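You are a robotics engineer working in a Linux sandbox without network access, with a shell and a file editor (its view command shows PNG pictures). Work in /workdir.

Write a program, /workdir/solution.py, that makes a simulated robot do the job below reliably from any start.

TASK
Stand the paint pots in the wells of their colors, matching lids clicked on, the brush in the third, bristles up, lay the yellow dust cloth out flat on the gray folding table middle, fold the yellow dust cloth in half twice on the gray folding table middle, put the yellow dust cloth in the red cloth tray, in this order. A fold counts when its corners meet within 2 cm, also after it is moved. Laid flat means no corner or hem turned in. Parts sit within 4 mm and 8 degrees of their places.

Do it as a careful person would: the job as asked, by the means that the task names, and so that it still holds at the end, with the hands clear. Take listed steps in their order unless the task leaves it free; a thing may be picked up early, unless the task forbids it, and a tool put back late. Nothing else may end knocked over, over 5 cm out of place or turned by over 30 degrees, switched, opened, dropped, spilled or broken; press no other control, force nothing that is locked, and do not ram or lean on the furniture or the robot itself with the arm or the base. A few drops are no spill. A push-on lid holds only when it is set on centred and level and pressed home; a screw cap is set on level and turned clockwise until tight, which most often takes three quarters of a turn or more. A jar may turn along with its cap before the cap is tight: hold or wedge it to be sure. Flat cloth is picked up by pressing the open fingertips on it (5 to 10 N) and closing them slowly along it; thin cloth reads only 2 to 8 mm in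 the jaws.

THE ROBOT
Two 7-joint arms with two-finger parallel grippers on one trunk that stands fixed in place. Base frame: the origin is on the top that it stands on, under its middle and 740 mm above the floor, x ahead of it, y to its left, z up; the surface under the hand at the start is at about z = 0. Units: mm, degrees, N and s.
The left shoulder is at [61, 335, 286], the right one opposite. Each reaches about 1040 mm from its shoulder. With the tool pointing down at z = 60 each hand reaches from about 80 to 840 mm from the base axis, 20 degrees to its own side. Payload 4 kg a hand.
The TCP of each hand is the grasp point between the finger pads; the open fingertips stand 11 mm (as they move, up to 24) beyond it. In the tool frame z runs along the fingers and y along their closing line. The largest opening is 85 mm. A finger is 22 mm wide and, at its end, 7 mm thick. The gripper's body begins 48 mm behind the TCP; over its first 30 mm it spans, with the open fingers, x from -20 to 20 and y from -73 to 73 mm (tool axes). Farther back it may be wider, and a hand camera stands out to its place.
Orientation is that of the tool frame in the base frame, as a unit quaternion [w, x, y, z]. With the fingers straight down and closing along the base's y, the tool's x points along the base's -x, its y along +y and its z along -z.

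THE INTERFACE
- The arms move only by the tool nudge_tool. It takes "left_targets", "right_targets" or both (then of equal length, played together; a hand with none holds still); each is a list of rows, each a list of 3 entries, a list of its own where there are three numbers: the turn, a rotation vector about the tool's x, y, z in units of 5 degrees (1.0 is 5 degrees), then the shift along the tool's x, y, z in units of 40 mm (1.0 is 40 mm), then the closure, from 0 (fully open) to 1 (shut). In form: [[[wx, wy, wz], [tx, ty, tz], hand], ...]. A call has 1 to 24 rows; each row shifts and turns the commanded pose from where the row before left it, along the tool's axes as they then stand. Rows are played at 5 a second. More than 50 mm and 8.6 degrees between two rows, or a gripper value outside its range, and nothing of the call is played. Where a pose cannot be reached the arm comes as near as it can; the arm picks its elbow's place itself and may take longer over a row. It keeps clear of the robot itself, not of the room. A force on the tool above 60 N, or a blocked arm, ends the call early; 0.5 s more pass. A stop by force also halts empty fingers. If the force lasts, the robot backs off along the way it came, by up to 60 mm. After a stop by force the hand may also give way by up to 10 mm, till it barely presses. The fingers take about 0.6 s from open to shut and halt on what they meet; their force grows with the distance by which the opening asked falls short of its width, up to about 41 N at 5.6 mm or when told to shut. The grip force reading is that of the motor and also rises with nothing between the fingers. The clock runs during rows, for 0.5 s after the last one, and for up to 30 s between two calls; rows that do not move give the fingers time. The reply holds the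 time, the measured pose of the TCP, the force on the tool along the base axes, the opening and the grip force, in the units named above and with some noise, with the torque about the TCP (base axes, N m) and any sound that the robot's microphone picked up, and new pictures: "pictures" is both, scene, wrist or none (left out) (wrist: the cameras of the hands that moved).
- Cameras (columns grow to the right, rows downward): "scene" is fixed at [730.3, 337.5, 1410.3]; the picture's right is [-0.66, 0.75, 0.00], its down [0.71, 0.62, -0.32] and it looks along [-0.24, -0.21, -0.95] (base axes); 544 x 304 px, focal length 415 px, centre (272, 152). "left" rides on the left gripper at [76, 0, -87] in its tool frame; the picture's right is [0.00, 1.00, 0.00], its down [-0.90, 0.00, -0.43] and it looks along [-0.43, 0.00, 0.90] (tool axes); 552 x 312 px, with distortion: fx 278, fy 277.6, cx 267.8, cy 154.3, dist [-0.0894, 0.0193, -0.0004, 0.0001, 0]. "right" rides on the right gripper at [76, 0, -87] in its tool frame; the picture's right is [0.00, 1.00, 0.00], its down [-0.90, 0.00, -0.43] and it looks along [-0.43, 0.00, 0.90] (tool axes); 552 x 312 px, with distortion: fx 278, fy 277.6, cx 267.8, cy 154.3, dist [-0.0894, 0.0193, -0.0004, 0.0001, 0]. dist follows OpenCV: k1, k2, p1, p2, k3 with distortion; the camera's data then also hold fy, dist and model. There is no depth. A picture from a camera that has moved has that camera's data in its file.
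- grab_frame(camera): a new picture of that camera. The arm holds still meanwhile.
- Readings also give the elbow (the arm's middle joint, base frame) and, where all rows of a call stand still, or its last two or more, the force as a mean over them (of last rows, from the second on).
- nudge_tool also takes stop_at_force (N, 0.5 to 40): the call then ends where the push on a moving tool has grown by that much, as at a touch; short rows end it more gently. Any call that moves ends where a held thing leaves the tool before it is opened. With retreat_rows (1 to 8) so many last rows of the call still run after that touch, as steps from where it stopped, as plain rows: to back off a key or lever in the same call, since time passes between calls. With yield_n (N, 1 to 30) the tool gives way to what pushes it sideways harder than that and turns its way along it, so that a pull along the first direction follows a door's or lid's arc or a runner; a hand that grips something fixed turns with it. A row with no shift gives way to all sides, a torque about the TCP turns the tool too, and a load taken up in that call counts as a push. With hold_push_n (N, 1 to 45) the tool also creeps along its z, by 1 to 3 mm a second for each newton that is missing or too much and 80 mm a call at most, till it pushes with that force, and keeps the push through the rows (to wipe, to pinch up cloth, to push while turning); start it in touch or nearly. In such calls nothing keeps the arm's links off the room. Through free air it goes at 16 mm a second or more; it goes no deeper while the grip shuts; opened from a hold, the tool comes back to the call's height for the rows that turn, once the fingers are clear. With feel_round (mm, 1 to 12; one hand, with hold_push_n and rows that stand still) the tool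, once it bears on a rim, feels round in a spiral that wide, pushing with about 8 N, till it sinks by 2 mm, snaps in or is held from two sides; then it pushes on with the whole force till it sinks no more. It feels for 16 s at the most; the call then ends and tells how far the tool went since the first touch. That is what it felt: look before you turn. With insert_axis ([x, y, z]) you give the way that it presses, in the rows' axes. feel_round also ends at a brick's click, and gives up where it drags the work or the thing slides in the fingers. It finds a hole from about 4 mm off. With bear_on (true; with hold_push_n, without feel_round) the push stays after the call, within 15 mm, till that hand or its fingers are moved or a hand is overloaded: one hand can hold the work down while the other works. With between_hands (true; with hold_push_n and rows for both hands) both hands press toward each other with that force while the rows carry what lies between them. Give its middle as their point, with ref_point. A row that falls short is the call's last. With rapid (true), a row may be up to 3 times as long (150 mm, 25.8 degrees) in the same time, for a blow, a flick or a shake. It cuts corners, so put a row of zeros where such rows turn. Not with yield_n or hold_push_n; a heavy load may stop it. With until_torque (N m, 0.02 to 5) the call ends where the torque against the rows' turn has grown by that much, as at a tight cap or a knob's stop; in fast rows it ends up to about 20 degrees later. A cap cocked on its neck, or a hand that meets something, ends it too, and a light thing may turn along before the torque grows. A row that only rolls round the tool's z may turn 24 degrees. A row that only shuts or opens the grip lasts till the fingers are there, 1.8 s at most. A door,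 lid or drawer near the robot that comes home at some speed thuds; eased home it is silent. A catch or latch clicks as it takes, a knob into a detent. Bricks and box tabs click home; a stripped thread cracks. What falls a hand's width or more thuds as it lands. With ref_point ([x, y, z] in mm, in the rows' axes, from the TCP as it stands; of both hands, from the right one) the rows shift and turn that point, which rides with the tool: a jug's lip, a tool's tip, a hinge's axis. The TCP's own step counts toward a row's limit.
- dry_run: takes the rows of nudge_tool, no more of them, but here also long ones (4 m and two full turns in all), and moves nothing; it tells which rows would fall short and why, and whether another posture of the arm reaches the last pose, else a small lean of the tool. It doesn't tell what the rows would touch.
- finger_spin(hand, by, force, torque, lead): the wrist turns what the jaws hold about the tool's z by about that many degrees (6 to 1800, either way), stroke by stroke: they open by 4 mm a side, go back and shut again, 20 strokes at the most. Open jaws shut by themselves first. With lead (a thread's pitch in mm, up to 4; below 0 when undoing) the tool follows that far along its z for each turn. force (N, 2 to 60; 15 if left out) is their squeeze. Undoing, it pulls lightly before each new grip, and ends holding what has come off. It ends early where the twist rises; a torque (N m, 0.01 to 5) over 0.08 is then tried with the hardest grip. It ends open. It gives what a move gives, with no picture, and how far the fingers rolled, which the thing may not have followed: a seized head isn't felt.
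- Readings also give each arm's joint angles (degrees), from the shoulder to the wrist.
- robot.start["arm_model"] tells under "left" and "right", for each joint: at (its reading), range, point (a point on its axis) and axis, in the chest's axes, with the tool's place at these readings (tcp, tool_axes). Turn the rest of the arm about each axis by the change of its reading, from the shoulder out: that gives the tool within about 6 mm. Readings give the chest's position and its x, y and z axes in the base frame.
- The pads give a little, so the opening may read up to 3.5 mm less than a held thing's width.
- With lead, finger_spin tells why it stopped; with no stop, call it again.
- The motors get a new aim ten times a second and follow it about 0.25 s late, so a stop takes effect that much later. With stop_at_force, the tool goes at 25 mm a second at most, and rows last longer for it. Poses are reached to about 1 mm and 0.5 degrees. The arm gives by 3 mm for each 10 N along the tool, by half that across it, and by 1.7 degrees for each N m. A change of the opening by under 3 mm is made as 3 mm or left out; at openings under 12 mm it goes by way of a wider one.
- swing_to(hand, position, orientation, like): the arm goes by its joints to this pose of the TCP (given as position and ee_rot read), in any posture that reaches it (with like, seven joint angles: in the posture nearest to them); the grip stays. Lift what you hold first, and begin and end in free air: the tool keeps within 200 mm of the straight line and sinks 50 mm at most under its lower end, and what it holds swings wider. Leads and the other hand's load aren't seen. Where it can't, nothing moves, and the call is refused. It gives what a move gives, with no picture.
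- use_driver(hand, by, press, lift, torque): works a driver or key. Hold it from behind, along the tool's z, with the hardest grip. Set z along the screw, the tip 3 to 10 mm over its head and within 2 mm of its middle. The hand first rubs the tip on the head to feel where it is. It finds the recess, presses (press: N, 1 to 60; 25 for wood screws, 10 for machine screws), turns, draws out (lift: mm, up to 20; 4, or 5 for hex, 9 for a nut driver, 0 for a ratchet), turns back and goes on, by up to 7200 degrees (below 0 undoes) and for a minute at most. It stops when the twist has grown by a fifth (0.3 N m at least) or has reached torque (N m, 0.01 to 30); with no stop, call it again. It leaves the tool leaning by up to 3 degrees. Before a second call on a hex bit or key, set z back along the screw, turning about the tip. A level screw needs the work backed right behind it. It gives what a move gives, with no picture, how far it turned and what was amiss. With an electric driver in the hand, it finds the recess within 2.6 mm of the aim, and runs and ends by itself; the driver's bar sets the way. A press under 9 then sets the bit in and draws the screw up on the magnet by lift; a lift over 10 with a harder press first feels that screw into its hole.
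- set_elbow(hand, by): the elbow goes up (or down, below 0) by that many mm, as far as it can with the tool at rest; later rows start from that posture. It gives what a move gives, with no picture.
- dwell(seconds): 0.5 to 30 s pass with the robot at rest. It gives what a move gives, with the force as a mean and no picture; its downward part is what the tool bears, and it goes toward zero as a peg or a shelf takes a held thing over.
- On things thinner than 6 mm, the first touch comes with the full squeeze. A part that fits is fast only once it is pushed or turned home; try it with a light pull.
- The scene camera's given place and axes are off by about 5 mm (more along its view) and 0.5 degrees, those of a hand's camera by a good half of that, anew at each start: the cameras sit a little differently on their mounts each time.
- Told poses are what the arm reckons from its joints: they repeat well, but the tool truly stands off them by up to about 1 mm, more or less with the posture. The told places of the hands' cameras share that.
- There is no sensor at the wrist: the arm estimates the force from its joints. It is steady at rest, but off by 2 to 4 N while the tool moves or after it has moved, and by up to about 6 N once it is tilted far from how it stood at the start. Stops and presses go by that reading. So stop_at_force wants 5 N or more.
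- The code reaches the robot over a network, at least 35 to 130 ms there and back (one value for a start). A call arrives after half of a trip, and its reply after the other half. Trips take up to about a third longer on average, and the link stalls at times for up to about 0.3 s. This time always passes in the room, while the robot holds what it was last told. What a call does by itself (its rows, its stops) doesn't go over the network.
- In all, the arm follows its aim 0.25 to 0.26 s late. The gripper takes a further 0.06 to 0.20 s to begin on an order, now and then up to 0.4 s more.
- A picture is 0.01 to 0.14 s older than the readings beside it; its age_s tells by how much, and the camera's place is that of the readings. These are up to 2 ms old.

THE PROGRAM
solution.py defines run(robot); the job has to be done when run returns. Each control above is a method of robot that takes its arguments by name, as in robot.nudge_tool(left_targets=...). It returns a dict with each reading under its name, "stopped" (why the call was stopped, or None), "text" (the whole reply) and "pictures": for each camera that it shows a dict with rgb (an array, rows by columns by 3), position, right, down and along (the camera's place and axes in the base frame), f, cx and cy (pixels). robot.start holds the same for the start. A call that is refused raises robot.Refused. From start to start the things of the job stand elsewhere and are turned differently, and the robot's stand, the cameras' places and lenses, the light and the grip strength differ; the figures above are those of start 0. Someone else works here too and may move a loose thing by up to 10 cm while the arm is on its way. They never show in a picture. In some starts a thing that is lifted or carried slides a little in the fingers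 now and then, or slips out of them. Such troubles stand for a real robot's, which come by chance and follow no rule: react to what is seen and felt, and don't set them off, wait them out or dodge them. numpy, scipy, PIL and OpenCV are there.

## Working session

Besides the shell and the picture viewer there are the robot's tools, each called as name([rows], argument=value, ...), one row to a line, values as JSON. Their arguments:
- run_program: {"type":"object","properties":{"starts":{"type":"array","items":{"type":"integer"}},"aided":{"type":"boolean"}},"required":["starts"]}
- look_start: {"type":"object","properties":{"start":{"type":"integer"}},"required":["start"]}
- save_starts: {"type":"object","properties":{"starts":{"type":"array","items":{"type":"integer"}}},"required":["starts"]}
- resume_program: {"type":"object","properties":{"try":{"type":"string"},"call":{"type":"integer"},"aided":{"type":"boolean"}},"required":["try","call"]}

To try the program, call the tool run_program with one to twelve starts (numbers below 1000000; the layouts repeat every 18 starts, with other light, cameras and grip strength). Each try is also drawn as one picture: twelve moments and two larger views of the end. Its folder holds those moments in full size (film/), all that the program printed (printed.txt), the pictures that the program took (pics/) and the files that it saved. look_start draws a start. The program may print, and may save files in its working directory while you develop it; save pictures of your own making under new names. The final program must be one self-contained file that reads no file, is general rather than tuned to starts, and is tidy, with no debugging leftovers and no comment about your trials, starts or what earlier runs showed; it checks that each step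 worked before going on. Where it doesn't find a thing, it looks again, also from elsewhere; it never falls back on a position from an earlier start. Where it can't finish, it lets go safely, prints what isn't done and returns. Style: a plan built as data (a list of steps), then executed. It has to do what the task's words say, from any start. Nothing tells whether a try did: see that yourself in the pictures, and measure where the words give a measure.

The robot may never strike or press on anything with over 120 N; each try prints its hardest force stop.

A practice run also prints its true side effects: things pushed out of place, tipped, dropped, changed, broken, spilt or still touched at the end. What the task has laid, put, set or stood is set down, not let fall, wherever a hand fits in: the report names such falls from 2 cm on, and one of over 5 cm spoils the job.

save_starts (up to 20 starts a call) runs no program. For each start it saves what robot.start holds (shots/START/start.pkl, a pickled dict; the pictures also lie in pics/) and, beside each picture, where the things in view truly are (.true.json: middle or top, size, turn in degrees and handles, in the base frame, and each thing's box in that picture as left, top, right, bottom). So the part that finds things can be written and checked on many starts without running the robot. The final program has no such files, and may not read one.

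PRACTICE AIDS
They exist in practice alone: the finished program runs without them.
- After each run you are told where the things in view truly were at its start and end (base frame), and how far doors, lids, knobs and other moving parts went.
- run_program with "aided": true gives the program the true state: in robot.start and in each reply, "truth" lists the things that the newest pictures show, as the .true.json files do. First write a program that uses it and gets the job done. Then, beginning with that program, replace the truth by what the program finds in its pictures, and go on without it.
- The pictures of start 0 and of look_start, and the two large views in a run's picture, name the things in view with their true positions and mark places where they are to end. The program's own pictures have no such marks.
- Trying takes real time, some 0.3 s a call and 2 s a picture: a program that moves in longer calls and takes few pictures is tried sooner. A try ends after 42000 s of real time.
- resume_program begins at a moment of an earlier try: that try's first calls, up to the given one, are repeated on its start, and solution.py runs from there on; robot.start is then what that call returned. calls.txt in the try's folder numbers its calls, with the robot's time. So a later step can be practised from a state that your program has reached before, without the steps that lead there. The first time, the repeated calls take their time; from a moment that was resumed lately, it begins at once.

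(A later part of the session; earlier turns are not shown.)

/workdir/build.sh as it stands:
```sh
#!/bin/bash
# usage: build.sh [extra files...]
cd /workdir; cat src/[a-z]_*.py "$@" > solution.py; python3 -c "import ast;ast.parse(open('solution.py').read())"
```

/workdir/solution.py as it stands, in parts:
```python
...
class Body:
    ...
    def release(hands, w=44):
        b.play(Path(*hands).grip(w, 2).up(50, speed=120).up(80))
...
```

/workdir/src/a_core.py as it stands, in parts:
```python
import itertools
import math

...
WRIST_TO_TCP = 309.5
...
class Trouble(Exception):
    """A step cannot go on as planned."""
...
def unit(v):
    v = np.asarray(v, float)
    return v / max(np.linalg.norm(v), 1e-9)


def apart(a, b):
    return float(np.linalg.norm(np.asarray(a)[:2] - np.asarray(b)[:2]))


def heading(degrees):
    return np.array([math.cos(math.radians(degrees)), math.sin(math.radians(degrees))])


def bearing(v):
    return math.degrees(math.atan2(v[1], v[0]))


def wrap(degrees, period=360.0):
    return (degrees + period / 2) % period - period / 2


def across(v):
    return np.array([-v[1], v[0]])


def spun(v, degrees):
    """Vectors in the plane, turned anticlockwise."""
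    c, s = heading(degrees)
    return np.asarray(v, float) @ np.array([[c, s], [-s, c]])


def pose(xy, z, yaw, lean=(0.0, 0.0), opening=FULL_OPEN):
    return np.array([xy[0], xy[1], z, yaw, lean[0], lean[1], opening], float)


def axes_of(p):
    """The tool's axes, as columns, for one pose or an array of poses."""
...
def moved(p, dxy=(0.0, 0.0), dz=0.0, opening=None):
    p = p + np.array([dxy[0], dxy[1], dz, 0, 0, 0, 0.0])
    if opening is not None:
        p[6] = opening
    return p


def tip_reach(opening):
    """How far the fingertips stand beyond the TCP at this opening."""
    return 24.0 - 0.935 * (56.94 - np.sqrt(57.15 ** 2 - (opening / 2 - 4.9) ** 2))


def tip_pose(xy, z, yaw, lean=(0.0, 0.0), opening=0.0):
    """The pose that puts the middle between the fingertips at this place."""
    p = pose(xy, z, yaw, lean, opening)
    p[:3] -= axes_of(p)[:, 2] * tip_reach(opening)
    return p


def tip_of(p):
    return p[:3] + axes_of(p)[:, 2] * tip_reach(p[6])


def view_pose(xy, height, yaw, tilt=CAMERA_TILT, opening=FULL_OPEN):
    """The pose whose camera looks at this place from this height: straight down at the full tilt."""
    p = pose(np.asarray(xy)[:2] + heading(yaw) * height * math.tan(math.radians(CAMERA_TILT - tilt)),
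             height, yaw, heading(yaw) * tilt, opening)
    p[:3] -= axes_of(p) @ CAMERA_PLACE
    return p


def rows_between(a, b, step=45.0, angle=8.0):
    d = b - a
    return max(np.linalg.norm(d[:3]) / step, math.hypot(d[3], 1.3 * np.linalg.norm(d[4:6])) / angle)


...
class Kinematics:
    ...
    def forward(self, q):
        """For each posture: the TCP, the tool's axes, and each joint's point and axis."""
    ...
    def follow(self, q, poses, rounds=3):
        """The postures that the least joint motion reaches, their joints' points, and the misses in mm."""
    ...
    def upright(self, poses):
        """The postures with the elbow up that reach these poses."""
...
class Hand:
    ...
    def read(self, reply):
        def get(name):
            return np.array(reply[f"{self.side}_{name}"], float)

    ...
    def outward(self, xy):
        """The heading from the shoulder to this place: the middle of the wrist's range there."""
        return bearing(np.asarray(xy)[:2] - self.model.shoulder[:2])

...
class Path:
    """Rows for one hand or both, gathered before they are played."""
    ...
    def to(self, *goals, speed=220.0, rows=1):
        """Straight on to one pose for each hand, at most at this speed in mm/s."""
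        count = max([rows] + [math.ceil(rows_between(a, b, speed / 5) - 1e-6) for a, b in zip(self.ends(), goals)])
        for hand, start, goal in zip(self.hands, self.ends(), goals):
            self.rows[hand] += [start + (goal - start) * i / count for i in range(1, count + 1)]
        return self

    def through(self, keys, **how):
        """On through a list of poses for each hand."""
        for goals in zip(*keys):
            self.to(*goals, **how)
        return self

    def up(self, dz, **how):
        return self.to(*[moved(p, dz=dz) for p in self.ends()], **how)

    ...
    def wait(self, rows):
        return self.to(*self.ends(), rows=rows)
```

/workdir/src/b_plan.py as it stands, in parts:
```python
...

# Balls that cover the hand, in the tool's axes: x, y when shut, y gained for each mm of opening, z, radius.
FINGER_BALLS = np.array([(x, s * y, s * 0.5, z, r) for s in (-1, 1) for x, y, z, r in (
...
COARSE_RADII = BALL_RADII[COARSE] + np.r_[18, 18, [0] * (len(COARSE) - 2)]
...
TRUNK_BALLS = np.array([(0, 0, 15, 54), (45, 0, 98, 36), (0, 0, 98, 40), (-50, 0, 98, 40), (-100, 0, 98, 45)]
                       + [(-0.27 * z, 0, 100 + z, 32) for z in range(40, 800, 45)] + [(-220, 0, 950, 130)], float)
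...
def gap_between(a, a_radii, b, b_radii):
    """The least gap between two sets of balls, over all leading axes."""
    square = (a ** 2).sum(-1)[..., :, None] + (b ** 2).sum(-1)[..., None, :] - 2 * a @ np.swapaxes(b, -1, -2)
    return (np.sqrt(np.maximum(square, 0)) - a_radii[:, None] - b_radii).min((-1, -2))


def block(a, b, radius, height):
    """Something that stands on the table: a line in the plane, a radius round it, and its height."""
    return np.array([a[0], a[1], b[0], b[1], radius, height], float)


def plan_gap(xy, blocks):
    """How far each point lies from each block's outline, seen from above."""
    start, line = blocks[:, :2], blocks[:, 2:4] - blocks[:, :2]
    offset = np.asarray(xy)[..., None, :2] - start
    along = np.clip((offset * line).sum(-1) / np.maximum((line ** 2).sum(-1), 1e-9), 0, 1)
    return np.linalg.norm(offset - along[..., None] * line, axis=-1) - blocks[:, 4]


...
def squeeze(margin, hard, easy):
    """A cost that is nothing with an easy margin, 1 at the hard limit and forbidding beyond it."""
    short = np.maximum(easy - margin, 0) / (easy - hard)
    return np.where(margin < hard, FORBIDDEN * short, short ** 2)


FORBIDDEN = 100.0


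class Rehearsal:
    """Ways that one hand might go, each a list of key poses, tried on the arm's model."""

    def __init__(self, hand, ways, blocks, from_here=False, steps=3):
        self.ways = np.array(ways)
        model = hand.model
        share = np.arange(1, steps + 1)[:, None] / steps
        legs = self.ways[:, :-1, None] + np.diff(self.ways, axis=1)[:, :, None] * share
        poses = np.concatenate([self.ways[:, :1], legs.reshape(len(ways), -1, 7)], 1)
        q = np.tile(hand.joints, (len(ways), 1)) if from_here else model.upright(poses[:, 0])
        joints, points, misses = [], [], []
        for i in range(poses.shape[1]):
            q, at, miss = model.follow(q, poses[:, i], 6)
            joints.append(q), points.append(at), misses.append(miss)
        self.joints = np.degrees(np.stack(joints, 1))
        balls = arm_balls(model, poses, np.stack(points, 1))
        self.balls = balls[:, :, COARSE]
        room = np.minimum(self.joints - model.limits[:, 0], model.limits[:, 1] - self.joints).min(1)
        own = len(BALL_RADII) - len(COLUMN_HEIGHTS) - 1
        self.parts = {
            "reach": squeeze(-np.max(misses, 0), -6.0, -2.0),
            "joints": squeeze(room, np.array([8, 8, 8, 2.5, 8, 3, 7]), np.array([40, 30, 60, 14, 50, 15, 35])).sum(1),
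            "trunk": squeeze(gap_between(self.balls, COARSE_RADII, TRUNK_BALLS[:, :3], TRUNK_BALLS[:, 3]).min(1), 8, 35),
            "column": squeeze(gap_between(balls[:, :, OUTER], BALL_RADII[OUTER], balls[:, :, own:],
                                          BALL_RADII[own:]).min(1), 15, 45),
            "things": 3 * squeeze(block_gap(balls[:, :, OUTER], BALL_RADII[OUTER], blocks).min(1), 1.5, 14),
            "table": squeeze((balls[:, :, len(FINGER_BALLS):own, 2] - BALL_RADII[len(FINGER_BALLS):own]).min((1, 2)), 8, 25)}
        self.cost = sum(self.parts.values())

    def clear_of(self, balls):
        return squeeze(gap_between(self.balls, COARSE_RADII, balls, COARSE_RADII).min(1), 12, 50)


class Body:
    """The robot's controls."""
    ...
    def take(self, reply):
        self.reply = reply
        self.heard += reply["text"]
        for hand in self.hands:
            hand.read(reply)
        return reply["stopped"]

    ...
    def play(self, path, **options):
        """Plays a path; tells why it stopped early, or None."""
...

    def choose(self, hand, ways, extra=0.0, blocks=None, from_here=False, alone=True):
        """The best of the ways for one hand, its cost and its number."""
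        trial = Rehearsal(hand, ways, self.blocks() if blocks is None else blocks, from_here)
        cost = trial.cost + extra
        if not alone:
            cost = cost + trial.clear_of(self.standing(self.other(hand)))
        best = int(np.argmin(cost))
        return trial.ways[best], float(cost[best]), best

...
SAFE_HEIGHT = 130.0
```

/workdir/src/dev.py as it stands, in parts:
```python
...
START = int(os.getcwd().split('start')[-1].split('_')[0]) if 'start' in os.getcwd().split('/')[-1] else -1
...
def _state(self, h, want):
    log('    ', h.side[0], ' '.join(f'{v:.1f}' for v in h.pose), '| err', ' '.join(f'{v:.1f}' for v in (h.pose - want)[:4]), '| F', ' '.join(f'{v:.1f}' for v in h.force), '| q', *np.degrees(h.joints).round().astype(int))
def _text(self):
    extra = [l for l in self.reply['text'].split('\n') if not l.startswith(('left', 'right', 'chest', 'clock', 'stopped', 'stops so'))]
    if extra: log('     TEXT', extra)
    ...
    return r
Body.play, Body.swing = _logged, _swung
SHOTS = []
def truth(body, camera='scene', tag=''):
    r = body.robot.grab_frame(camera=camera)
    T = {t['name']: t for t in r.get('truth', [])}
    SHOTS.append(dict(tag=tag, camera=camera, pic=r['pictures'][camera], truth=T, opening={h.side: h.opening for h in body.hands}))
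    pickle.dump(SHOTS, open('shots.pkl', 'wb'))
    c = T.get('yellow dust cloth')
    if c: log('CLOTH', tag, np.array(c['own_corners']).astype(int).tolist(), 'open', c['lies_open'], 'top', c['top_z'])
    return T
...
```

View /workdir/v/a.png

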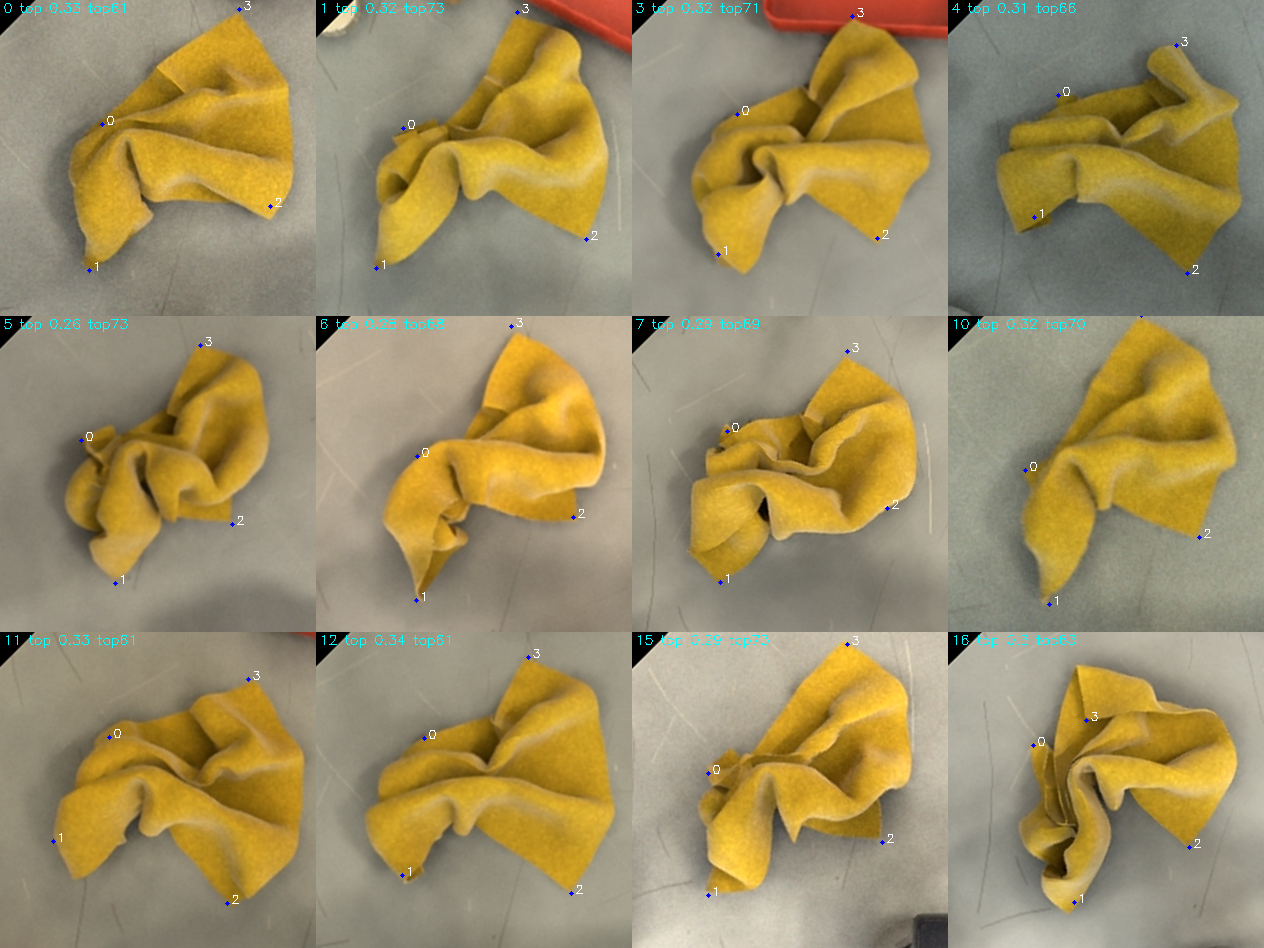

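```bash
cd /workdir && python3 - <<'E'
import re
s=open('src/b_plan.py').read()
i=s.index('    def choose(self, hand, ways')
s=s[:i]+'''    def rate(self, ways, from_here=False, blocks=None):
        """The cost of each way. Where both hands have ways, those of the same number are gone together."""
        blocks = self.blocks() if blocks is None else blocks
        trials = [Rehearsal(hand, some, blocks, from_here) for hand, some in ways.items()]
        return sum(trial.cost for trial in trials) + (2 * trials[0].clear_of(trials[1].balls) if trials[1:] else 0)

    def swing(self, hand, goal):
        """Goes by the joints to this pose, with the elbow up; tells what hindered it, or None."""
        x, y, z, w = Rotation.from_matrix(axes_of(goal)).as_quat()
        like = np.degrees(hand.model.upright(goal[None])[0])
        try:
            stopped = self.take(self.robot.swing_to(hand=hand.side, position=goal[:3].tolist(),
                                                    orientation=[w, x, y, z], like=like.tolist()))
        except self.robot.Refused as refusal:
            return str(refusal)
        hand.aim = moved(hand.pose, opening=hand.aim[6])
        return stopped

    def right_elbow(self, hand):
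        """Brings an elbow that has drifted sideways back up."""
        if abs(math.degrees(hand.joints[2])) > 22:
            with contextlib.suppress(self.robot.Refused):
                self.take(self.robot.set_elbow(hand=hand.side, by=150))

    def rest_pose(self, hand):
        return pose((350, 430), 260, 0, opening=hand.aim[6]) if hand is self.left else \\
            pose((290, -270), 260, 20, opening=hand.aim[6])

    def routes(self, hand, goal):
        """Ways of five keys from where the hand is to the goal: at once, early or late, over the top or by the side."""
        start, rest = hand.aim, self.rest_pose(hand)
        quarters = [start + (goal - start) * i / 4 for i in range(5)]
        bow = np.outer([0, 0.8, 1, 0.8, 0], np.eye(7)[2] * 90)
        out = np.outer([0, 0.8, 1, 0.8, 0], np.r_[heading(hand.outward(quarters[2])) * 110, np.zeros(5)])
        rest[3] = quarters[2][3]
        ways = np.array([quarters, quarters + bow, quarters + out, quarters + out + bow,
                         [start, quarters[2], goal, goal, goal], [start, start, start, quarters[2], goal],
                         [start, rest, rest, rest, goal], [start, rest, goal, goal, goal]])
        lengths = [sum(rows_between(a, b) for a, b in zip(way, way[1:])) for way in ways]
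        return ways, np.array(lengths) / 25 + [0, 0.1, 0.1, 0.2, 0.3, 0.3, 0.3, 0.3]

    def best_route(self, goals):
        """The best routes of the left and the right hand to their goals, and their cost."""
        routes = [self.routes(hand, goals[hand]) for hand in self.hands]
        trials = [Rehearsal(hand, ways, self.blocks(), True, leaving=True) for hand, (ways, _) in zip(self.hands, routes)]
        left, right = (trial.cost + (trial.joints[:, -1, 2] / 60) ** 2 + extra for trial, (_, extra) in zip(trials, routes))
        gaps = gap_between(trials[0].balls[:, None], COARSE_RADII, trials[1].balls[None], COARSE_RADII)
        total = left[:, None] + right + 2 * squeeze(gaps[:, :, 1:].min(2), 8, 45)
        i, j = np.unravel_index(np.argmin(total), total.shape)
        return (routes[0][0][i], routes[1][0][j]), float(total[i, j])

    def travel(self, goals):
        """Takes the hands through free air to these poses; a hand with no goal gives way if it must."""
        low = [hand for hand in goals if tip_of(hand.aim)[2] < SAFE_HEIGHT - 25 and apart(hand.aim, goals[hand]) > 40]
        if low:
            self.play(Path(*low).to(*[moved(hand.aim, dz=SAFE_HEIGHT - tip_of(hand.aim)[2]) for hand in low]))
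        ways, cost = self.best_route({hand: goals.get(hand, hand.aim) for hand in self.hands})
        if len(goals) == 1 and cost > 2:
            aside = self.best_route({hand: goals.get(hand, self.rest_pose(hand)) for hand in self.hands})
            ways, cost = min((ways, cost), (aside[0], aside[1] + 0.5), key=lambda choice: choice[1])
        if cost < FORBIDDEN:
            moving = {hand: way for hand, way in zip(self.hands, ways) if hand in goals or np.ptp(way, axis=0).any()}
            stopped = self.play(Path(*moving).through(moving.values()))
        else:
            stopped = self.swing_round(goals)
        if stopped:
            raise Trouble(f"the way is barred: {stopped}")
        for hand in goals:
            self.right_elbow(hand)

    def swing_round(self, goals):
        """Reaches the goals by the joints and by way of the rest poses, where no straight route serves."""
        for hand in sorted(self.hands, key=lambda hand: -hand.sign * hand.aim[1]):
            if rows_between(hand.aim, self.rest_pose(hand)) > 0.5:
                self.swing(hand, self.rest_pose(hand))
        ways, cost = self.best_route({hand: goals.get(hand, hand.aim) for hand in self.hands})
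        if cost < FORBIDDEN:
            return self.play(Path(*self.hands).through(ways))
        for hand, goal in goals.items():
            stopped = self.swing(hand, moved(goal, dz=max(0.0, SAFE_HEIGHT + 30 - tip_of(goal)[2])))
            if stopped:
                return stopped
        return self.play(Path(*goals).to(*goals.values()))
'''
s=s.replace("FORBIDDEN = 100.0\n\n\nclass Rehearsal",'''LEANS = np.array([(x, y) for x in range(-40, 41, 8) for y in range(-40, 41, 8) if math.hypot(x, y) <= 41], float)


def easy_leans(hand, tips, wishes):
    """For each place of the fingertips, a lean near the wished one that keeps the arm at ease and off the trunk."""
    down = axes_of(np.c_[np.zeros((len(LEANS), 4)), LEANS, np.zeros(len(LEANS))])[:, :, 2]
    spine = tips[:, None, None] - down[:, None] * np.array([100.0, 170.0, 250.0, WRIST_TO_TCP + 24])[:, None]
    arm = spine[:, :, -1] - hand.model.shoulder
    span, aside = np.linalg.norm(arm, axis=-1), np.linalg.norm(arm[..., :2], axis=-1)
    trunk = gap_between(spine, np.full(4, 50.0), TRUNK_BALLS[:12, :3], TRUNK_BALLS[:12, 3])
    strain = sum((np.maximum(short, 0) / scale) ** 2
                 for short, scale in ((290 - span, 14), (span - 690, 14), (190 - aside, 40), (35 - trunk, 12)))
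    cost = strain + ((LEANS - wishes[:, None]) ** 2).sum(-1) / 15 ** 2
    weight = np.exp(-4 * (cost - cost.min(1, keepdims=True)))
    return weight @ LEANS / weight.sum(1, keepdims=True)


class Rehearsal''')
s=s.replace("# Balls that cover the hand, in","FORBIDDEN = 100.0               # the cost from which a way is not gone\nSAFE_HEIGHT = 130.0             # fingertips this high pass over all that stands on the table\n\n# Balls that cover the hand, in")
s=s.replace("from_here=False, steps=3):","from_here=False, steps=3, leaving=False):")
s=s.replace("        for i in range(poses.shape[1]):\n            q, at","        poses = poses[:, int(leaving):]\n        for i in range(poses.shape[1]):\n            q, at")
s=s.replace("self.balls, COARSE_RADII, balls, COARSE_RADII).min(1), 12, 50)","self.balls, COARSE_RADII, balls, COARSE_RADII).min(1), 10, 45)")
open('src/b_plan.py','w').write(s)
a=open('src/a_core.py').read()
a=a.replace("import itertools\n","import contextlib\nimport itertools\n")
a=a.replace('''        """On through a list of poses for each hand."""
        for goals in zip(*keys):
            self.to(*goals, **how)
        return self
''','''        """On through a list of poses for each hand, without halting at them."""
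        keys = np.array([np.vstack([start, way]) for start, way in zip(self.ends(), keys)])
        legs = [max(rows_between(a, b, speed / 5) for a, b in zip(keys[:, i], keys[:, i + 1])) + 1e-6
                for i in range(keys.shape[1] - 1)]
        marks = np.r_[0, np.cumsum(legs)]
        times = np.linspace(0, marks[-1], math.ceil(marks[-1]) + 1)[1:]
        for hand, way in zip(self.hands, keys):
            self.rows[hand] += list(np.array([np.interp(times, marks, column) for column in way.T]).T)
        return self
''').replace("def through(self, keys, **how):","def through(self, keys, speed=220.0):")
a=a.replace('''    p = pose(xy, z, yaw, lean, opening)
    p[:3] -= axes_of(p)[:, 2] * tip_reach(opening)
    return p
''','''    return by_tips(pose(xy, z, yaw, lean, opening))


def by_tips(poses):
    """Poses given by the place of the fingertips, as poses of the TCP."""
    poses = np.array(poses)
    poses[..., :3] -= axes_of(poses)[..., 2] * tip_reach(poses[..., 6, None])
    return poses
''')
open('src/a_core.py','w').write(a)
E
cat > src/f_cloth.py <<'E'


# ---------------------------------------------------------------- handling the cloth
# Every move with the cloth is of one kind: pinch it, let it hang, glide it onto the table and let go.
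# Held by two corners it spreads out. Held by the ends of its middle line it falls in half, corner on corner.

CLOTH = np.array([330.0, 270.0])
MIDDLE_SIZE = 400.0
ROBOT_BLOCKS = [block((0, 0), (0, 0), 50, 60), block((0, 0), (42, 0), 32, 110),
                block((61, 335), (61, 335), 54, 300), block((61, -335), (61, -335), 54, 300)]


@dataclasses.dataclass
class Grip:
    """A place to pinch: the fingers close along the heading, give or take the play in degrees."""
    xy: np.ndarray
    heading: float
    opening: float
    play: float = 0.0
    height: float = 2.0
    doubt: float = 0.0


@dataclasses.dataclass
class Hold:
    """How the cloth hangs from its grips, and how it is to lie behind them when it has landed."""
    grips: list
    span: float                 # between the hands when the cloth is taut
    drop: float                 # from the fingertips down to the hem
    lead: float                 # of the cloth beyond the hands, ahead and to the sides
    body: float = None          # held by corners: the heading from their edge into the cloth
    after: object = None        # from the corners of the landed cloth to the holds that may come next
    release: tuple = (10.0, 0.0)
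    flip: bool = False


def rectangle(centre, course, length, width):
    return np.asarray(centre) + spun(np.array([[1, 1], [1, -1], [-1, -1], [-1, 1]]) * [length / 2, width / 2], course)


def glide(drop):
    """Distances ahead and heights of the fingertips that lay a hanging cloth out behind them, hem first."""
    return np.array([(0, drop + 18), (70, drop - 22), (drop / 2 + 58, drop / 2), (drop + 14, 32), (drop + 36, 0)])


class ClothHandler:
    def __init__(self, body, middle):
        self.body = body
        self.middle = middle

    @staticmethod
    def pinch_ways(hand, grip):
        """The ways down onto a grip, with their costs."""
        ways, costs = [], []
        for turn in (0.0, -grip.play, grip.play)[:3 if grip.play else 1]:
            for yaw in hand.yaws(grip.xy, grip.heading + 90 + turn):
                for lean in (0, -10, 10, -20, 20):
                    low = tip_pose(grip.xy + heading(yaw) * lean * 0.4, grip.height + abs(lean) * 0.17, yaw,
                                   heading(yaw) * lean, grip.opening)
                    ways.append([moved(low, dz=SAFE_HEIGHT), moved(low, dz=40), low])
                    costs.append((turn / 30) ** 2 + (lean / 12) ** 2)
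        return np.array(ways), np.array(costs)

    def pinches(self, grips, keep=3):
        """The cheapest ways to take the grips, no two of them alike in their wrists' turns: (cost, {hand: (grip, way)})."""
        found = []
        for hands in itertools.permutations(self.body.hands, len(grips)):
            options = [self.pinch_ways(hand, grip) for hand, grip in zip(hands, grips)]
            trials = [Rehearsal(hand, ways, self.body.blocks(), steps=1) for hand, (ways, _) in zip(hands, options)]
            costs = [trial.cost + extra for trial, (_, extra) in zip(trials, options)]
            picks = np.array(list(itertools.product(*[np.argsort(cost)[:10] for cost in costs])))
            total = sum(cost[pick] for cost, pick in zip(costs, picks.T))
            if len(hands) == 2:
                gaps = gap_between(trials[0].balls[picks[:, 0]], COARSE_RADII, trials[1].balls[picks[:, 1]], COARSE_RADII)
                total = total + 2 * squeeze(gaps.min(1), 10, 45)
            seen = []
            for i in np.argsort(total):
                ways = [trial.ways[pick] for trial, pick in zip(trials, picks[i])]
                yaws = np.array([way[0, 3] for way in ways])
                if total[i] < FORBIDDEN and all(abs(yaws - other).max() > 90 for other in seen):
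                    seen.append(yaws)
                    found.append((float(total[i]), dict(zip(hands, zip(grips, ways)))))
        return sorted(found, key=lambda option: option[0])[:keep]

    def outside(self, corners):
        """The share of a rectangle that lies outside the table's middle."""
        u, v = (share.reshape(-1, 1) for share in np.meshgrid(*[np.linspace(0.03, 0.97, 12)] * 2))
        points = corners[..., :1, :] + u * (corners[..., 1:2, :] - corners[..., :1, :]) \
            + v * (corners[..., 3:, :] - corners[..., :1, :])
        return np.clip((abs(points - self.middle).max(-1) - MIDDLE_SIZE / 2) / 24 + 0.5, 0, 1).mean(-1)

    def landings(self, hold):
        """Places to land the cloth on: rows of cost, the hands' last x and y, and their course; and the cloth's corners."""
        length, width, run = hold.drop + hold.lead, hold.span + 2 * hold.lead, glide(hold.drop)[-1, 0]
        shifts = np.array([(x, y) for x in range(-40, 161, 20) for y in range(-120, 121, 30)], float)
        blocks = np.array(ROBOT_BLOCKS + self.body.blocks())
        swept = np.array([(u, v) for u in np.linspace(-run, hold.lead, 9) for v in np.linspace(-0.5, 0.5, 9) * width])
        rows, corners = [], []
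        for course in range(-180, 180, 15):
            centres = self.middle + shifts
            ends = centres + heading(course) * (length / 2 - hold.lead)
            shapes = centres[:, None] + rectangle((0, 0), course, length, width)
            room = plan_gap(ends[:, None] + spun(swept, course), blocks).min((1, 2))
            cost = 25 * self.outside(shapes) + (shifts ** 2).sum(1) / 130 ** 2 + 2 * squeeze(room, 4, 25)
            best = np.argsort(cost)[[0, 1, 2, 4, 7, 11, 17, 25]]
            rows.append(np.c_[cost[best], ends[best], np.full(len(best), course)]), corners.append(shapes[best])
        rows, corners = np.vstack(rows), np.vstack(corners)
        return rows[rows[:, 0] < FORBIDDEN], corners[rows[:, 0] < FORBIDDEN]

    @staticmethod
    def flights(hold, taken, ends, courses, profile):
        """For each landing, each hand's keys from the pinch to the end of the glide, and how far the cloth turns."""
        places = np.array([grip.xy for grip, _ in taken.values()])
        centre = places.mean(0)
        line = bearing(places[0] - places[-1]) if len(places) == 2 else hold.body + 90
        if hold.body is None:
            turns = wrap(courses - line - 90, 180)
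        else:
            ahead = line + 90 + 180 * (abs(wrap(line + 90 - hold.body)) < 90)
            turns = wrap(courses - ahead - 180 * hold.flip)
        ahead_of = np.array([heading(course) for course in courses])
        high = hold.drop + 45
        splay = max(0.0, (165 - hold.span) / 5) if len(places) == 2 else 0.0
        flights = {}
        for (hand, (grip, way)), side in zip(taken.items(), (1, -1) if len(places) == 2 else (0,)):
            half = np.array([[heading(line + turn * share) * side for share in (0, 0, 0.33, 0.67, 1) + (1,) * len(profile)]
                             for turn in turns])
            keys = np.zeros(half.shape[:2] + (7,))
            start = ends - ahead_of * profile[-1, 0]
            keys[:, :5, :2] = centre + (start - centre)[:, None] * np.array([0, 0, 0.33, 0.67, 1])[:, None]
            keys[:, 5:, :2] = start[:, None] + ahead_of[:, None] * profile[:, :1]
            keys[:, :, :2] += half * hold.span / 2
            keys[:, 0, :2] = grip.xy
            keys[:, :, 2] = np.r_[min(110.0, hold.drop / 2), [high] * 4, profile[:-1, 1], profile[-1, 1] + hold.release[0]]
            twist = 0.0
            if hold.body is not None and side:
                inward = bearing(-heading(line) * side - heading(ahead))
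                twist = wrap(inward - grip.heading) + wrap(grip.heading + 90 - way[-1, 3], 180) * 0
                twist += hold.flip * 2 * wrap(line + 90 + 90 * side - inward)
            keys[:, :, 3] = way[-1, 3] + turns[:, None] * np.r_[0, 0, 0.33, 0.67, [1] * (1 + len(profile))] \
                + twist * np.r_[0, 0.5, [1] * (3 + len(profile))]
            wishes = -half * splay + ahead_of[:, None] * hold.release[1] * np.r_[[0] * (2 + len(profile)), 0.4, 0.9, 1][:, None]
            keys[:, :, 4:6] = easy_leans(hand, keys[:, :, :3].reshape(-1, 3), wishes.reshape(-1, 2)).reshape(wishes.shape)
            keys[:, 0, 4:6] = (keys[:, 0, 4:6] + way[-1, 4:6]) / 2
            flights[hand] = np.concatenate([np.tile(way[-1], (len(turns), 1, 1)), by_tips(keys)], 1)
        return flights, turns

    def plan(self, hold, landings=None, profile=None):
        """The best pinch and flight for a hold: (cost, the pinch, each hand's keys, the landed cloth's corners)."""
        rows, shapes = self.landings(hold) if landings is None else landings
        profile = glide(hold.drop) if profile is None else profile
        found = []
        for cost, taken in self.pinches(hold.grips):
            turns = self.flights(hold, taken, rows[:, 1:3], rows[:, 3], profile[-3:])[1] if False else None
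            flights, turns = self.flights(hold, taken, rows[:, 1:3], rows[:, 3], profile)
            total = cost + rows[:, 0] + (turns / 120) ** 2
            easy = np.ones(len(rows), bool)
            for hand, keys in flights.items():
                azimuth = np.degrees(np.arctan2(*(keys[:, :, 1::-1] - hand.model.shoulder[1::-1]).transpose(2, 0, 1)))
                easy &= abs(keys[:, :, 3] - azimuth).max(1) < 185
            picks = np.flatnonzero(easy)[np.argsort(total[easy])[:48]]
            if len(picks):
                rated = total[picks] + self.body.rate({hand: keys[picks] for hand, keys in flights.items()})
                found += [(value, taken, {hand: keys[i, 1:] for hand, keys in flights.items()}, shapes[i])
                          for value, i in zip(rated, picks) if value < FORBIDDEN]
        best = None
        for value, *rest in sorted(found, key=lambda option: option[0])[:8]:
            if best and value >= best[0] - 0.3:
                break
            if hold.after:
                value += min([FORBIDDEN / 2] + [cost for following in hold.after(rest[2])
                                                for cost, _ in self.pinches(following.grips, 1)])
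            if not best or value < best[0]:
                best = (value, *rest)
        return best

    def pinch(self, taken):
        body, hands = self.body, list(taken)
        body.travel({hand: way[0] for hand, (_, way) in taken.items()})
        low = [way[-1] for _, way in taken.values()]
        body.play(Path(*hands).to(*[moved(p, dz=14) for p in low]).to(*[moved(p, dz=1) for p in low], rows=2))
        body.play(Path(*hands).wait(4), hold_push_n=7)
        body.play(Path(*hands).grip(14, 2).grip(0), hold_push_n=7)

    def fly(self, flights):
        hands, keys = list(flights), list(flights.values())
        path = Path(*hands).through([k[:1] for k in keys], 130).through([k[1:6] for k in keys], 190).wait(4)
        return self.body.play(path) or self.body.play(
            Path(*hands).through([k[6:8] for k in keys], 150).through([k[8:] for k in keys], 90))

    def let_go(self, hands, opening):
        self.body.play(Path(*hands).grip(opening, 2).wait(2).up(40, speed=110).up(70))
E
sed -i 's/^import contextlib$/import contextlib\nimport dataclasses/' src/a_core.py
cat > src/x2.py <<'E'
def tray_blocks(t):
    P = rectangle(t['centre'][:2], t['yaw'], 220, 190)
    return [block(P[i], P[i - 1], 3, 30) for i in range(4)]

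def fold_hold(Q, i, opening, inset, **kw):
    """crease through the middles of sides i and i+2 of the quad"""
    Q = np.roll(Q, -i, 0); a, b = (Q[0] + Q[1]) / 2, (Q[2] + Q[3]) / 2; u = unit(b - a)
    length = (apart(Q[0], Q[1]) + apart(Q[2], Q[3])) / 2
    return Hold([Grip(a + u * inset, bearing(u) + 90, opening), Grip(b - u * inset, bearing(u) + 90, opening)],
                apart(a, b) - 2 * inset - 2, length / 2 - opening / 2, inset, **kw)
def longside(Q): return int(apart(Q[1], Q[2]) > apart(Q[0], Q[1]))
def corner_hold(C, i, j, side, other, opening, **kw):
    c = C.mean(0); grips = [Grip(C[k] + unit(unit(C[k-1] - C[k]) + unit(C[(k+1) % 4] - C[k])) * opening / 2, bearing(unit(C[k-1] - C[k]) + unit(C[(k+1) % 4] - C[k])), opening, 20) for k in (i, j)]
    lead = opening / 2 * 0.707
    return Hold(grips, side - 2 * lead - 2, other - lead - opening / 4, lead, bearing(c - (C[i] + C[j]) / 2), **kw)

def run(robot):
    b = Body(robot); L, R = b.hands
    T = {t['name']: t for t in robot.start['truth']}
    C = np.array(T['yellow dust cloth']['own_corners'])[:, :2]
    mid = np.array(T['pot holder']['centre'][:2]) - (400, 34); tray = T['red cloth tray']
    b.blocks = lambda: tray_blocks(tray) + [block(mid + (350, 34), mid + (450, 34), 50, 100)]
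    H = ClothHandler(b, mid)
    V = [12, 30, 48, 10, 28, 46, 0, 18, 36, 11, 6, 24].index(START) if START >= 0 else 0
    op, rel, flip = [(40, (18, 0), 0), (40, (10, 25), 0), (40, (8, 0), 1), (28, (12, 0), 0), (40, (30, 0), 0), (28, (8, 0), 1)][V % 6]
    frel = [(8, 0), (18, -35), (20, 0)][V % 3]; B = (V // 3) % 2
    log('VARIANT', op, rel, flip, frel, B)
    def look(tag, at=None):
        at = mid + (40, 0) if at is None else at
        for k, d in enumerate((75, -75)):
            b.travel({L: view_pose(at + heading(15) * -60 + across(heading(15)) * d, 460, 15), R: b.rest_pose(R)})
            c = truth(b, 'left', tag + ('', 'b')[k])['yellow dust cloth']
        return np.array(c['own_corners'])[:, :2], np.array(c['corners'])[:, :2]
    def do(holds, tag, **kw):
        t = time.process_time()
        plans = [(p, h) for h in holds for p in [H.plan(h, **kw)] if p]
        if not plans: log('NO PLAN', tag); return None
        (cost, taken, flights, shape), hold = min(plans, key=lambda p: p[0][0])
        log('PLAN', tag, round(cost, 1), 'cpu', round(time.process_time() - t, 1), shape.round().tolist(), 'out', H.outside(shape).round(2), {h.side: w[-1].round().tolist() for h, (g, w) in taken.items()})
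        H.pinch(taken); log('GRIP', tag, [h.opening for h in taken])
        H.fly(flights); truth(b, list(taken)[0].side, tag + 'h')
        H.let_go(list(taken), hold.grips[0].opening + 2)
        return shape
    f1 = lambda Q: [fold_hold(Q, (longside(Q) + B) % 2, 36, 12, release=frel, after=f2)]
    f2 = lambda Q: [fold_hold(Q, longside(Q), 40, 14, release=frel)]
    b.travel({L: b.rest_pose(L), R: b.rest_pose(R)})
    shape = do([corner_hold(C, 3, 2, 270, 330, op, release=rel, flip=flip)], 'drape1')
    if shape is None: return
    C, Q = look('flat1', shape.mean(0))
    s2 = do([corner_hold(C, i, j, 330, 270, op, release=rel, flip=flip, after=f1) for i, j in ((0, 3), (1, 2))], 'drape2')
    if s2 is None: s2 = do([corner_hold(C, i, j, 270, 330, op, release=rel, flip=flip, after=f1) for i, j in ((0, 1), (3, 2))], 'drape2')
    if s2 is not None: C, Q = look('flat2', s2.mean(0))
    shape = do(f1(C), 'fold1')
    if shape is None: return
    C, Q = look('fold1', shape.mean(0))
    print('fold1', (C - C[0]).round().tolist())
    shape = do(f2(Q), 'fold2')
    if shape is None: return
    C, Q = look('fold2', shape.mean(0))
    print('fold2', (C - C[0]).round().tolist())
    u = unit(shape[0] - shape[3]); v = across(u); c = Q.mean(0); crease = c + u * (((Q - c) @ u).max()); depth = np.ptp(Q @ u)
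    TV = V % 4
    if TV == 0: grip = Grip(crease - u * 16, bearing(u), 50, height=5); drop = depth - 38
    if TV == 1: grip = Grip(crease - u * 16, bearing(v), 50, height=5); drop = depth - 30
    if TV == 2: grip = Grip(crease - u * 9, bearing(u), 40, height=5); drop = depth - 26
    if TV == 3: grip = Grip(c, bearing(v), 64, height=5); drop = 30
    hold = Hold([grip], 0, drop, 0, bearing(-u), release=(14, 0))
    tc = np.array(tray['centre'][:2]); rows = []
    prof = glide(drop) + (0, 4)
    if TV == 3: prof = np.array([(0, 70), (0, 50), (0, 30), (0, 15), (0, 0.)])
    for k in range(4):
        course = tray['yaw'] + 90 * k; half = (107, 92)[k % 2]
        rows.append((0, *(tc + heading(course) * (0 if TV == 3 else min(half - 32, prof[-1, 0] / 2))), course))
    rows = np.array(rows)[[0, 2]]
    do([hold], 'tray', landings=(rows, np.array([rectangle(tc, 0, 100, 100)] * len(rows))), profile=prof)
    C, Q = look('tray', tc)
    print('tray', (C - C[0]).round().tolist())
E
cat > fake.py <<'E'
"""A kinematic stand-in for the robot, to check plans offline."""
import pickle,numpy as np
from scipy.spatial.transform import Rotation
class Fake:
    class Refused(Exception): pass
    def __init__(s,n,M,truth=None):
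        import glob,json
        s.start=pickle.load(open(f'/workdir/shots/{n%18}/start.pkl','rb')); s.M=M
        T={}
        for f in glob.glob(f'/workdir/shots/{n%18}/**/*.true.json',recursive=True):
            d=json.load(open(f)); d=d if isinstance(d,list) else d.get('things',d)
            for t in d: T[t['name']]=t
        s.T=T; s.start['truth']=list(T.values()); s.r=dict(s.start); s.r['text']=''; s.r['stopped']=None; s.r['clock']=0.
        s.h={k:M['Hand'](k,s.start) for k in('left','right')}
        s.st={k:[h.pose[:3].copy(),M['axes_of'](h.pose),h.joints.copy(),85.] for k,h in s.h.items()}
    def out(s):
        for k,(p,R,q,w) in s.st.items():
            t,A,_,_=s.h[k].model.forward(q[None]); x,y,z,ww=Rotation.from_matrix(A[0]).as_quat()
            s.r.update({k+'_position':t[0],k+'_ee_rot':[ww,x,y,z],k+'_joint angles':np.degrees(q),k+'_gripper_width':max(w,3.)})
        return dict(s.r)
    def nudge_tool(s,left_targets=None,right_targets=None,**o):
        for k,rows in(('left',left_targets),('right',right_targets)):
            if rows is None: continue
            assert 1<=len(rows)<=24
            p,R,q,w=s.st[k]
            for a,t,c in rows:
                assert np.linalg.norm(a)*5<=8.6 and np.linalg.norm(t)*40<=50,(a,t)
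                p=p+R@np.array(t)*40; R=R@Rotation.from_rotvec(np.array(a)*5,degrees=True).as_matrix(); w=85*(1-c)
                q=s.h[k].model.follow(q[None],s.M['pose_of'](p,R,0,w)[None],12)[0][0]
            s.st[k]=[p,R,q,w]
        s.r['clock']+=len(left_targets or right_targets)*.2+.6
        return s.out()
    def _up(s,k):
        p,R,q,w=s.st[k]; s.h[k].read(s.out()); s.st[k][2]=s.h[k].model.upright(s.h[k].pose[None])[0]
    def set_elbow(s,hand,by): s._up(hand); s.r['clock']+=2; return s.out()
    def swing_to(s,hand,position,orientation,like):
        w,x,y,z=orientation; s.st[hand][:3]=np.array(position),Rotation.from_quat([x,y,z,w]).as_matrix(),np.radians(like); s.r['clock']+=6; return s.out()
    def grab_frame(s,camera): return dict(pictures=s.start['pictures'],truth=list(s.T.values()),text='')
E
cat > t_fake.py <<'E'
import sys,os,numpy as np,time
os.environ['OMP_NUM_THREADS']='1'
from fake import Fake
src=open('solution.py').read(); os.makedirs('/tmp/fk',exist_ok=True); os.chdir('/tmp/fk')
for n in map(int,sys.argv[1:]):
    M={}; exec(src,M); M['START']=n; open('log.txt','w').close()
    r=Fake(n,M); H=M['ClothHandler']; plan=H.plan; last={}
    _log=M['log']
    def log(*a):
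        _log(*a)
        if a[0]=='PLAN':
            Q=np.array(a[5]); c=r.T['yellow dust cloth']
            if M['longside'](Q)==0: Q=np.roll(Q,1,0)
            c['corners']=c['own_corners']=np.c_[Q,np.ones(4)].tolist()
    M['log']=log; M['print']=lambda *a:None
    M['run'](r)
    L=open('log.txt').read().split('\n'); print('==',n,round(r.r['clock']),'s swings',sum('SWING' in l for l in L))
    for l in L:
        if 'PLAN' in l: print(l[:260].replace('.0,',',').replace('.0]',']'))
E
./build.sh src/dev.py src/x2.py && python3 t_fake.py 12 48 10 0 11 6
```

```text
Traceback (most recent call last):
  File "/workdir/t_fake.py", line 16, in <module>
    M['run'](r)
    ~~~~~~~~^^^
  File "<string>", line 763, in run
  File "/workdir/t_fake.py", line 10, in log
    _log(*a)
    ~~~~^^^^
  File "<string>", line 708, in log
TypeError: <lambda>() got an unexpected keyword argument 'file'
```

```bash
cd /workdir && python3 - <<'E'
s=open('src/f_cloth.py').read()
s=s.replace("twist = wrap(inward - grip.heading) + wrap(grip.heading + 90 - way[-1, 3], 180) * 0","twist = wrap(inward - grip.heading)")
s=s.replace("twist += hold.flip * 2 * wrap(line + 90 + 90 * side - inward)","twist -= hold.flip * side * wrap(line - ahead)")
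s=s.replace("            turns = self.flights(hold, taken, rows[:, 1:3], rows[:, 3], profile[-3:])[1] if False else None\n","")
open('src/f_cloth.py','w').write(s)
E
sed -i "s/; M\['print'\]=lambda \*a:None/; M['print']=lambda *a,**k:print(*a,**k) if k else None/" t_fake.py
./build.sh src/dev.py src/x2.py && python3 t_fake.py 12 48 10 0 11 6
```

```text
== 12 122 s swings 0
PLAN drape1 0.3 cpu 1.3 [[404, -90], [136, -90], [136, 230], [404, 230]] out 0.0 {'right': [384, 2, 24, 69, 0, 0, 40], 'left': [194, -30, 24, -43, 0, -0, 40]}
PLAN drape2 0.1 cpu 1.4 [[400, 234], [400, -94], [140, -94], [140, 234]] out 0.0 {'right': [390, -76, 24, 45, 0, 0, 40], 'left': [390, 216, 24, -45, 0, -0, 40]}
PLAN fold1 1.0 cpu 1.3 [[141, 149], [399, 149], [399, -9], [141, -9]] out 0.0 {'left': [388, 70, 25, 0, 0, 0, 36], 'right': [152, 70, 25, 0, 0, 0, 36]}
PLAN fold2 1.3 cpu 1.2 [[208, -8], [208, 148], [332, 148], [332, -8]] out 0.0 {'left': [270, 135, 24, 90, 0, 0, 40], 'right': [270, 5, 26, -90, -0, 10, 40]}
PLAN tray 0.0 cpu 0.0 [[637, -1], [637, -101], [537, -101], [537, -1]] out 1.0 {'right': [224, 70, 26, 90, -0, 0, 50]}
== 48 138 s swings 0
PLAN drape1 1.0 cpu 1.1 [[44, 94], [178, 326], [456, 166], [322, -66]] out 0.02 {'left': [384, 2, 24, 69, 0, 0, 40], 'right': [194, -30, 24, -43, 0, -0, 40]}
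PLAN drape2 2.0 cpu 1.2 [[106, 170], [434, 170], [434, -90], [106, -90]] out 0.0 {'right': [63, 99, 24, 105, -0, 0, 40], 'left': [317, -47, 24, 15, 0, 0, 40]}
PLAN fold1 1.7 cpu 1.8 [[171, -29], [171, 229], [329, 229], [329, -29]] out 0.0 {'left': [270, 158, 25, 90, 0, 0, 36], 'right': [270, -78, 25, 90, 0, 0, 36]}
PLAN fold2 0.7 cpu 1.5 [[172, 162], [328, 162], [328, 38], [172, 39]] out 0.0 {'right': [185, 100, 24, 180, -0, 0, 40], 'left': [315, 100, 26, -0, -10, 0, 40]}
PLAN tray 0.4 cpu 0.1 [[637, -1], [637, -101], [537, -101], [537, -1]] out 1.0 {'right': [250, 153, 27, 0, 0, 0, 40]}
== 10 145 s swings 3
PLAN drape1 0.3 cpu 1.6 [[457, 135], [323, -97], [43, 65], [177, 297]] out 0.0 {'left': [396, 25, 26, 79, 0, 0, 28], 'right': [205, -20, 26, -26, 0, -0, 28]}
NO PLAN drape2
PLAN drape2 0.5 cpu 1.8 [[391, 301], [461, 42], [149, -41], [79, 218]] out 0.01 {'left': [443, 131, 26, -75, 0, -0, 28], 'right': [319, -83, 26, 15, 0, 0, 28]}
PLAN fold1 1.4 cpu 1.7 [[110, 164], [430, 164], [430, 36], [110, 36]] out 0.0 {'left': [414, 168, 25, 15, 0, 0, 36], 'right': [126, 92, 25, 15, 0, 0, 36]}
PLAN fold2 2.1 cpu 0.6 [[193, 37], [193, 163], [347, 163], [347, 37]] out 0.0 {'left': [270, 150, 24, 90, 0, 0, 40], 'right': [270, 50, 26, -90, -0, 10, 40]}
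PLAN tray 0.0 cpu 0.1 [[630, -84], [630, -184], [530, -184], [530, -84]] out 1.0 {'right': [270, 100, 23, 0, 0, 0, 64]}
== 0 5 s swings 0
NO PLAN drape1
== 11 124 s swings 0
PLAN drape1 3.3 cpu 1.2 [[477, 185], [343, -47], [63, 115], [197, 347]] out 0.01 {'left': [384, 122, 26, 54, 0, 0, 28], 'right': [194, 142, 26, -58, 0, -0, 28]}
PLAN drape2 1.8 cpu 1.6 [[459, 173], [227, -59], [41, 127], [273, 359]] out 0.01 {'left': [339, -33, 26, 15, 0, 0, 28], 'right': [77, 119, 26, 105, -0, 0, 28]}
PLAN fold1 5.2 cpu 1.7 [[443, 177], [160, 14], [97, 123], [380, 286]] out 0.0 {'left': [358, 258, 25, 45, 0, 0, 36], 'right': [142, 42, 25, 45, 0, 0, 36]}
PLAN fold2 6.6 cpu 0.6 [[330, 200], [362, 81], [210, 40], [178, 159]] out 0.0 {'right': [294, 108, 26, -60, -10, 17, 40], 'left': [245, 192, 26, 120, -5, 9, 40]}
PLAN tray 0.1 cpu 0.1 [[580, 44], [580, -56], [480, -56], [480, 44]] out 1.0 {'left': [331, 136, 26, 15, 0, 0, 50]}
== 6 95 s swings 0
PLAN drape1 1.5 cpu 1.5 [[428, 102], [238, -88], [12, 138], [202, 328]] out 0.03 {'left': [355, 58, 24, -99, -0, -0, 40], 'right': [203, 16, 24, 157, -0, 0, 40]}
NO PLAN drape2
PLAN drape2 2.1 cpu 1.7 [[312, 346], [446, 114], [168, -46], [34, 186]] out 0.03 {'left': [408, 102, 24, -90, 0, -0, 40], 'right': [238, -68, 24, 0, 0, 0, 40]}
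PLAN fold1 50.4 cpu 1.8 [[378, 247], [153, 22], [62, 113], [287, 338]] out 0.0 {'left': [369, 224, 25, 30, 0, 0, 36], 'right': [111, 76, 25, 30, 0, 0, 36]}
NO PLAN fold2
```

```bash
cd /workdir && python3 - <<'E'
s=open('src/f_cloth.py').read()
s=s.replace('''        best = None
        for value, *rest in sorted(found, key=lambda option: option[0])[:8]:
            if best and value >= best[0] - 0.3:
                break
''','''        best, tried = None, []
        for value, *rest in sorted(found, key=lambda option: option[0]):
            if len(tried) == 10 or best and value >= best[0] - 0.3:
                break
            if any(abs(rest[2] - shape).max() < 45 for shape in tried):
                continue
            tried.append(rest[2])
''')
open('src/f_cloth.py','w').write(s)
s=open('src/x2.py').read()
s=s.replace("[12, 30, 48, 10, 28, 46, 0, 18, 36, 11, 6, 24]","[12, 10, 30, 28, 48, 46, 11, 66, 29, 64, 5, 84]")
open('src/x2.py','w').write(s)
E
./build.sh src/dev.py src/x2.py && python3 t_fake.py 12 10 30 28 48 46 11 66 29 64 5 84 | cut -c1-34 | awk '/^==/{printf "\n%s: ",$0;next}{printf "%s %s %s | ",$1=="NO"?"NO":"",$2,$3}'
```

```text
== 12 123 s swings 0:  drape1 0.3 |  drape2 0.1 |  fold1 1.2 |  fold2 1.8 |  tray 0.0 | 
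== 10 150 s swings 3:  drape1 0.3 | NO PLAN drape2 |  drape2 0.2 |  fold1 1.0 |  fold2 1.0 |  tray 0.4 | 
== 30 138 s swings 0:  drape1 1.0 |  drape2 2.0 |  fold1 1.7 |  fold2 0.7 |  tray 0.4 | 
== 28 148 s swings 3:  drape1 0.3 | NO PLAN drape2 |  drape2 0.5 |  fold1 1.4 |  fold2 1.8 |  tray 0.0 | 
== 48 130 s swings 0:  drape1 0.3 |  drape2 0.9 |  fold1 1.9 |  fold2 1.8 |  tray 0.5 | 
== 46 163 s swings 4:  drape1 0.8 |  drape2 3.1 |  fold1 2.2 |  fold2 2.3 |  tray 0.0 | 
== 11 7 s swings 0: NO PLAN drape1 | 
== 66 131 s swings 0:  drape1 0.3 | NO PLAN drape2 |  drape2 0.2 |  fold1 1.0 |  fold2 1.0 |  tray 0.5 | 
== 29 140 s swings 1:  drape1 3.5 |  drape2 5.5 |  fold1 5.5 |  fold2 4.4 |  tray 0.1 | 
== 64 142 s swings 3:  drape1 0.3 | NO PLAN drape2 |  drape2 0.5 |  fold1 1.4 |  fold2 1.8 |  tray 0.0 | 
== 5 148 s swings 3:  drape1 1.8 |  drape2 1.4 |  fold1 1.6 |  fold2 1.9 |  tray 0.5 | 
== 84 132 s swings 0:  drape1 1.1 |  drape2 2.1 |  fold1 3.5 |  fold2 3.6 |  tray 0.0 | 
```

```bash
cd /workdir && ls runs | tail -3 && sed -i 's/\[12, 10, 30, 28, 48, 46, 11, 66, 29, 64, 5, 84\]/[12, 10, 30, 28, 48, 46, 102, 66, 29, 64, 5, 84]/' src/x2.py && python3 - <<'E'
s=open('src/dev.py').read()
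if '_elbow' not in s:
    s=s.replace("Body.play, Body.swing = _logged, _swung","""_elbow = Body.right_elbow
def _elbowed(self, hand):
    q = hand.joints.copy(); t = self.reply['clock']; _elbow(self, hand)
    if t != self.reply['clock']: log(f"[{self.reply['clock']:.1f}] ELBOW from", np.degrees(q).round()); _state(self, hand, hand.aim); _text(self)
Body.play, Body.swing, Body.right_elbow = _logged, _swung, _elbowed""")
open('src/dev.py','w').write(s)
E
./build.sh src/dev.py src/x2.py && python3 t_fake.py 102 | cut -c1-60
```

```text
006_start5
006_start8
006_start9
== 102 123 s swings 0
PLAN drape1 0.3 cpu 1.2 [[404, -90], [136, -90], [136, 230],
PLAN drape2 0.1 cpu 1.4 [[400, 234], [400, -94], [140, -94],
PLAN fold1 1.2 cpu 1.3 [[121, 149], [379, 149], [379, -9], [
PLAN fold2 1.8 cpu 1.2 [[208, -8], [208, 148], [332, 148], [
PLAN tray 0.0 cpu 0.0 [[637, -1], [637, -101], [537, -101], 
```

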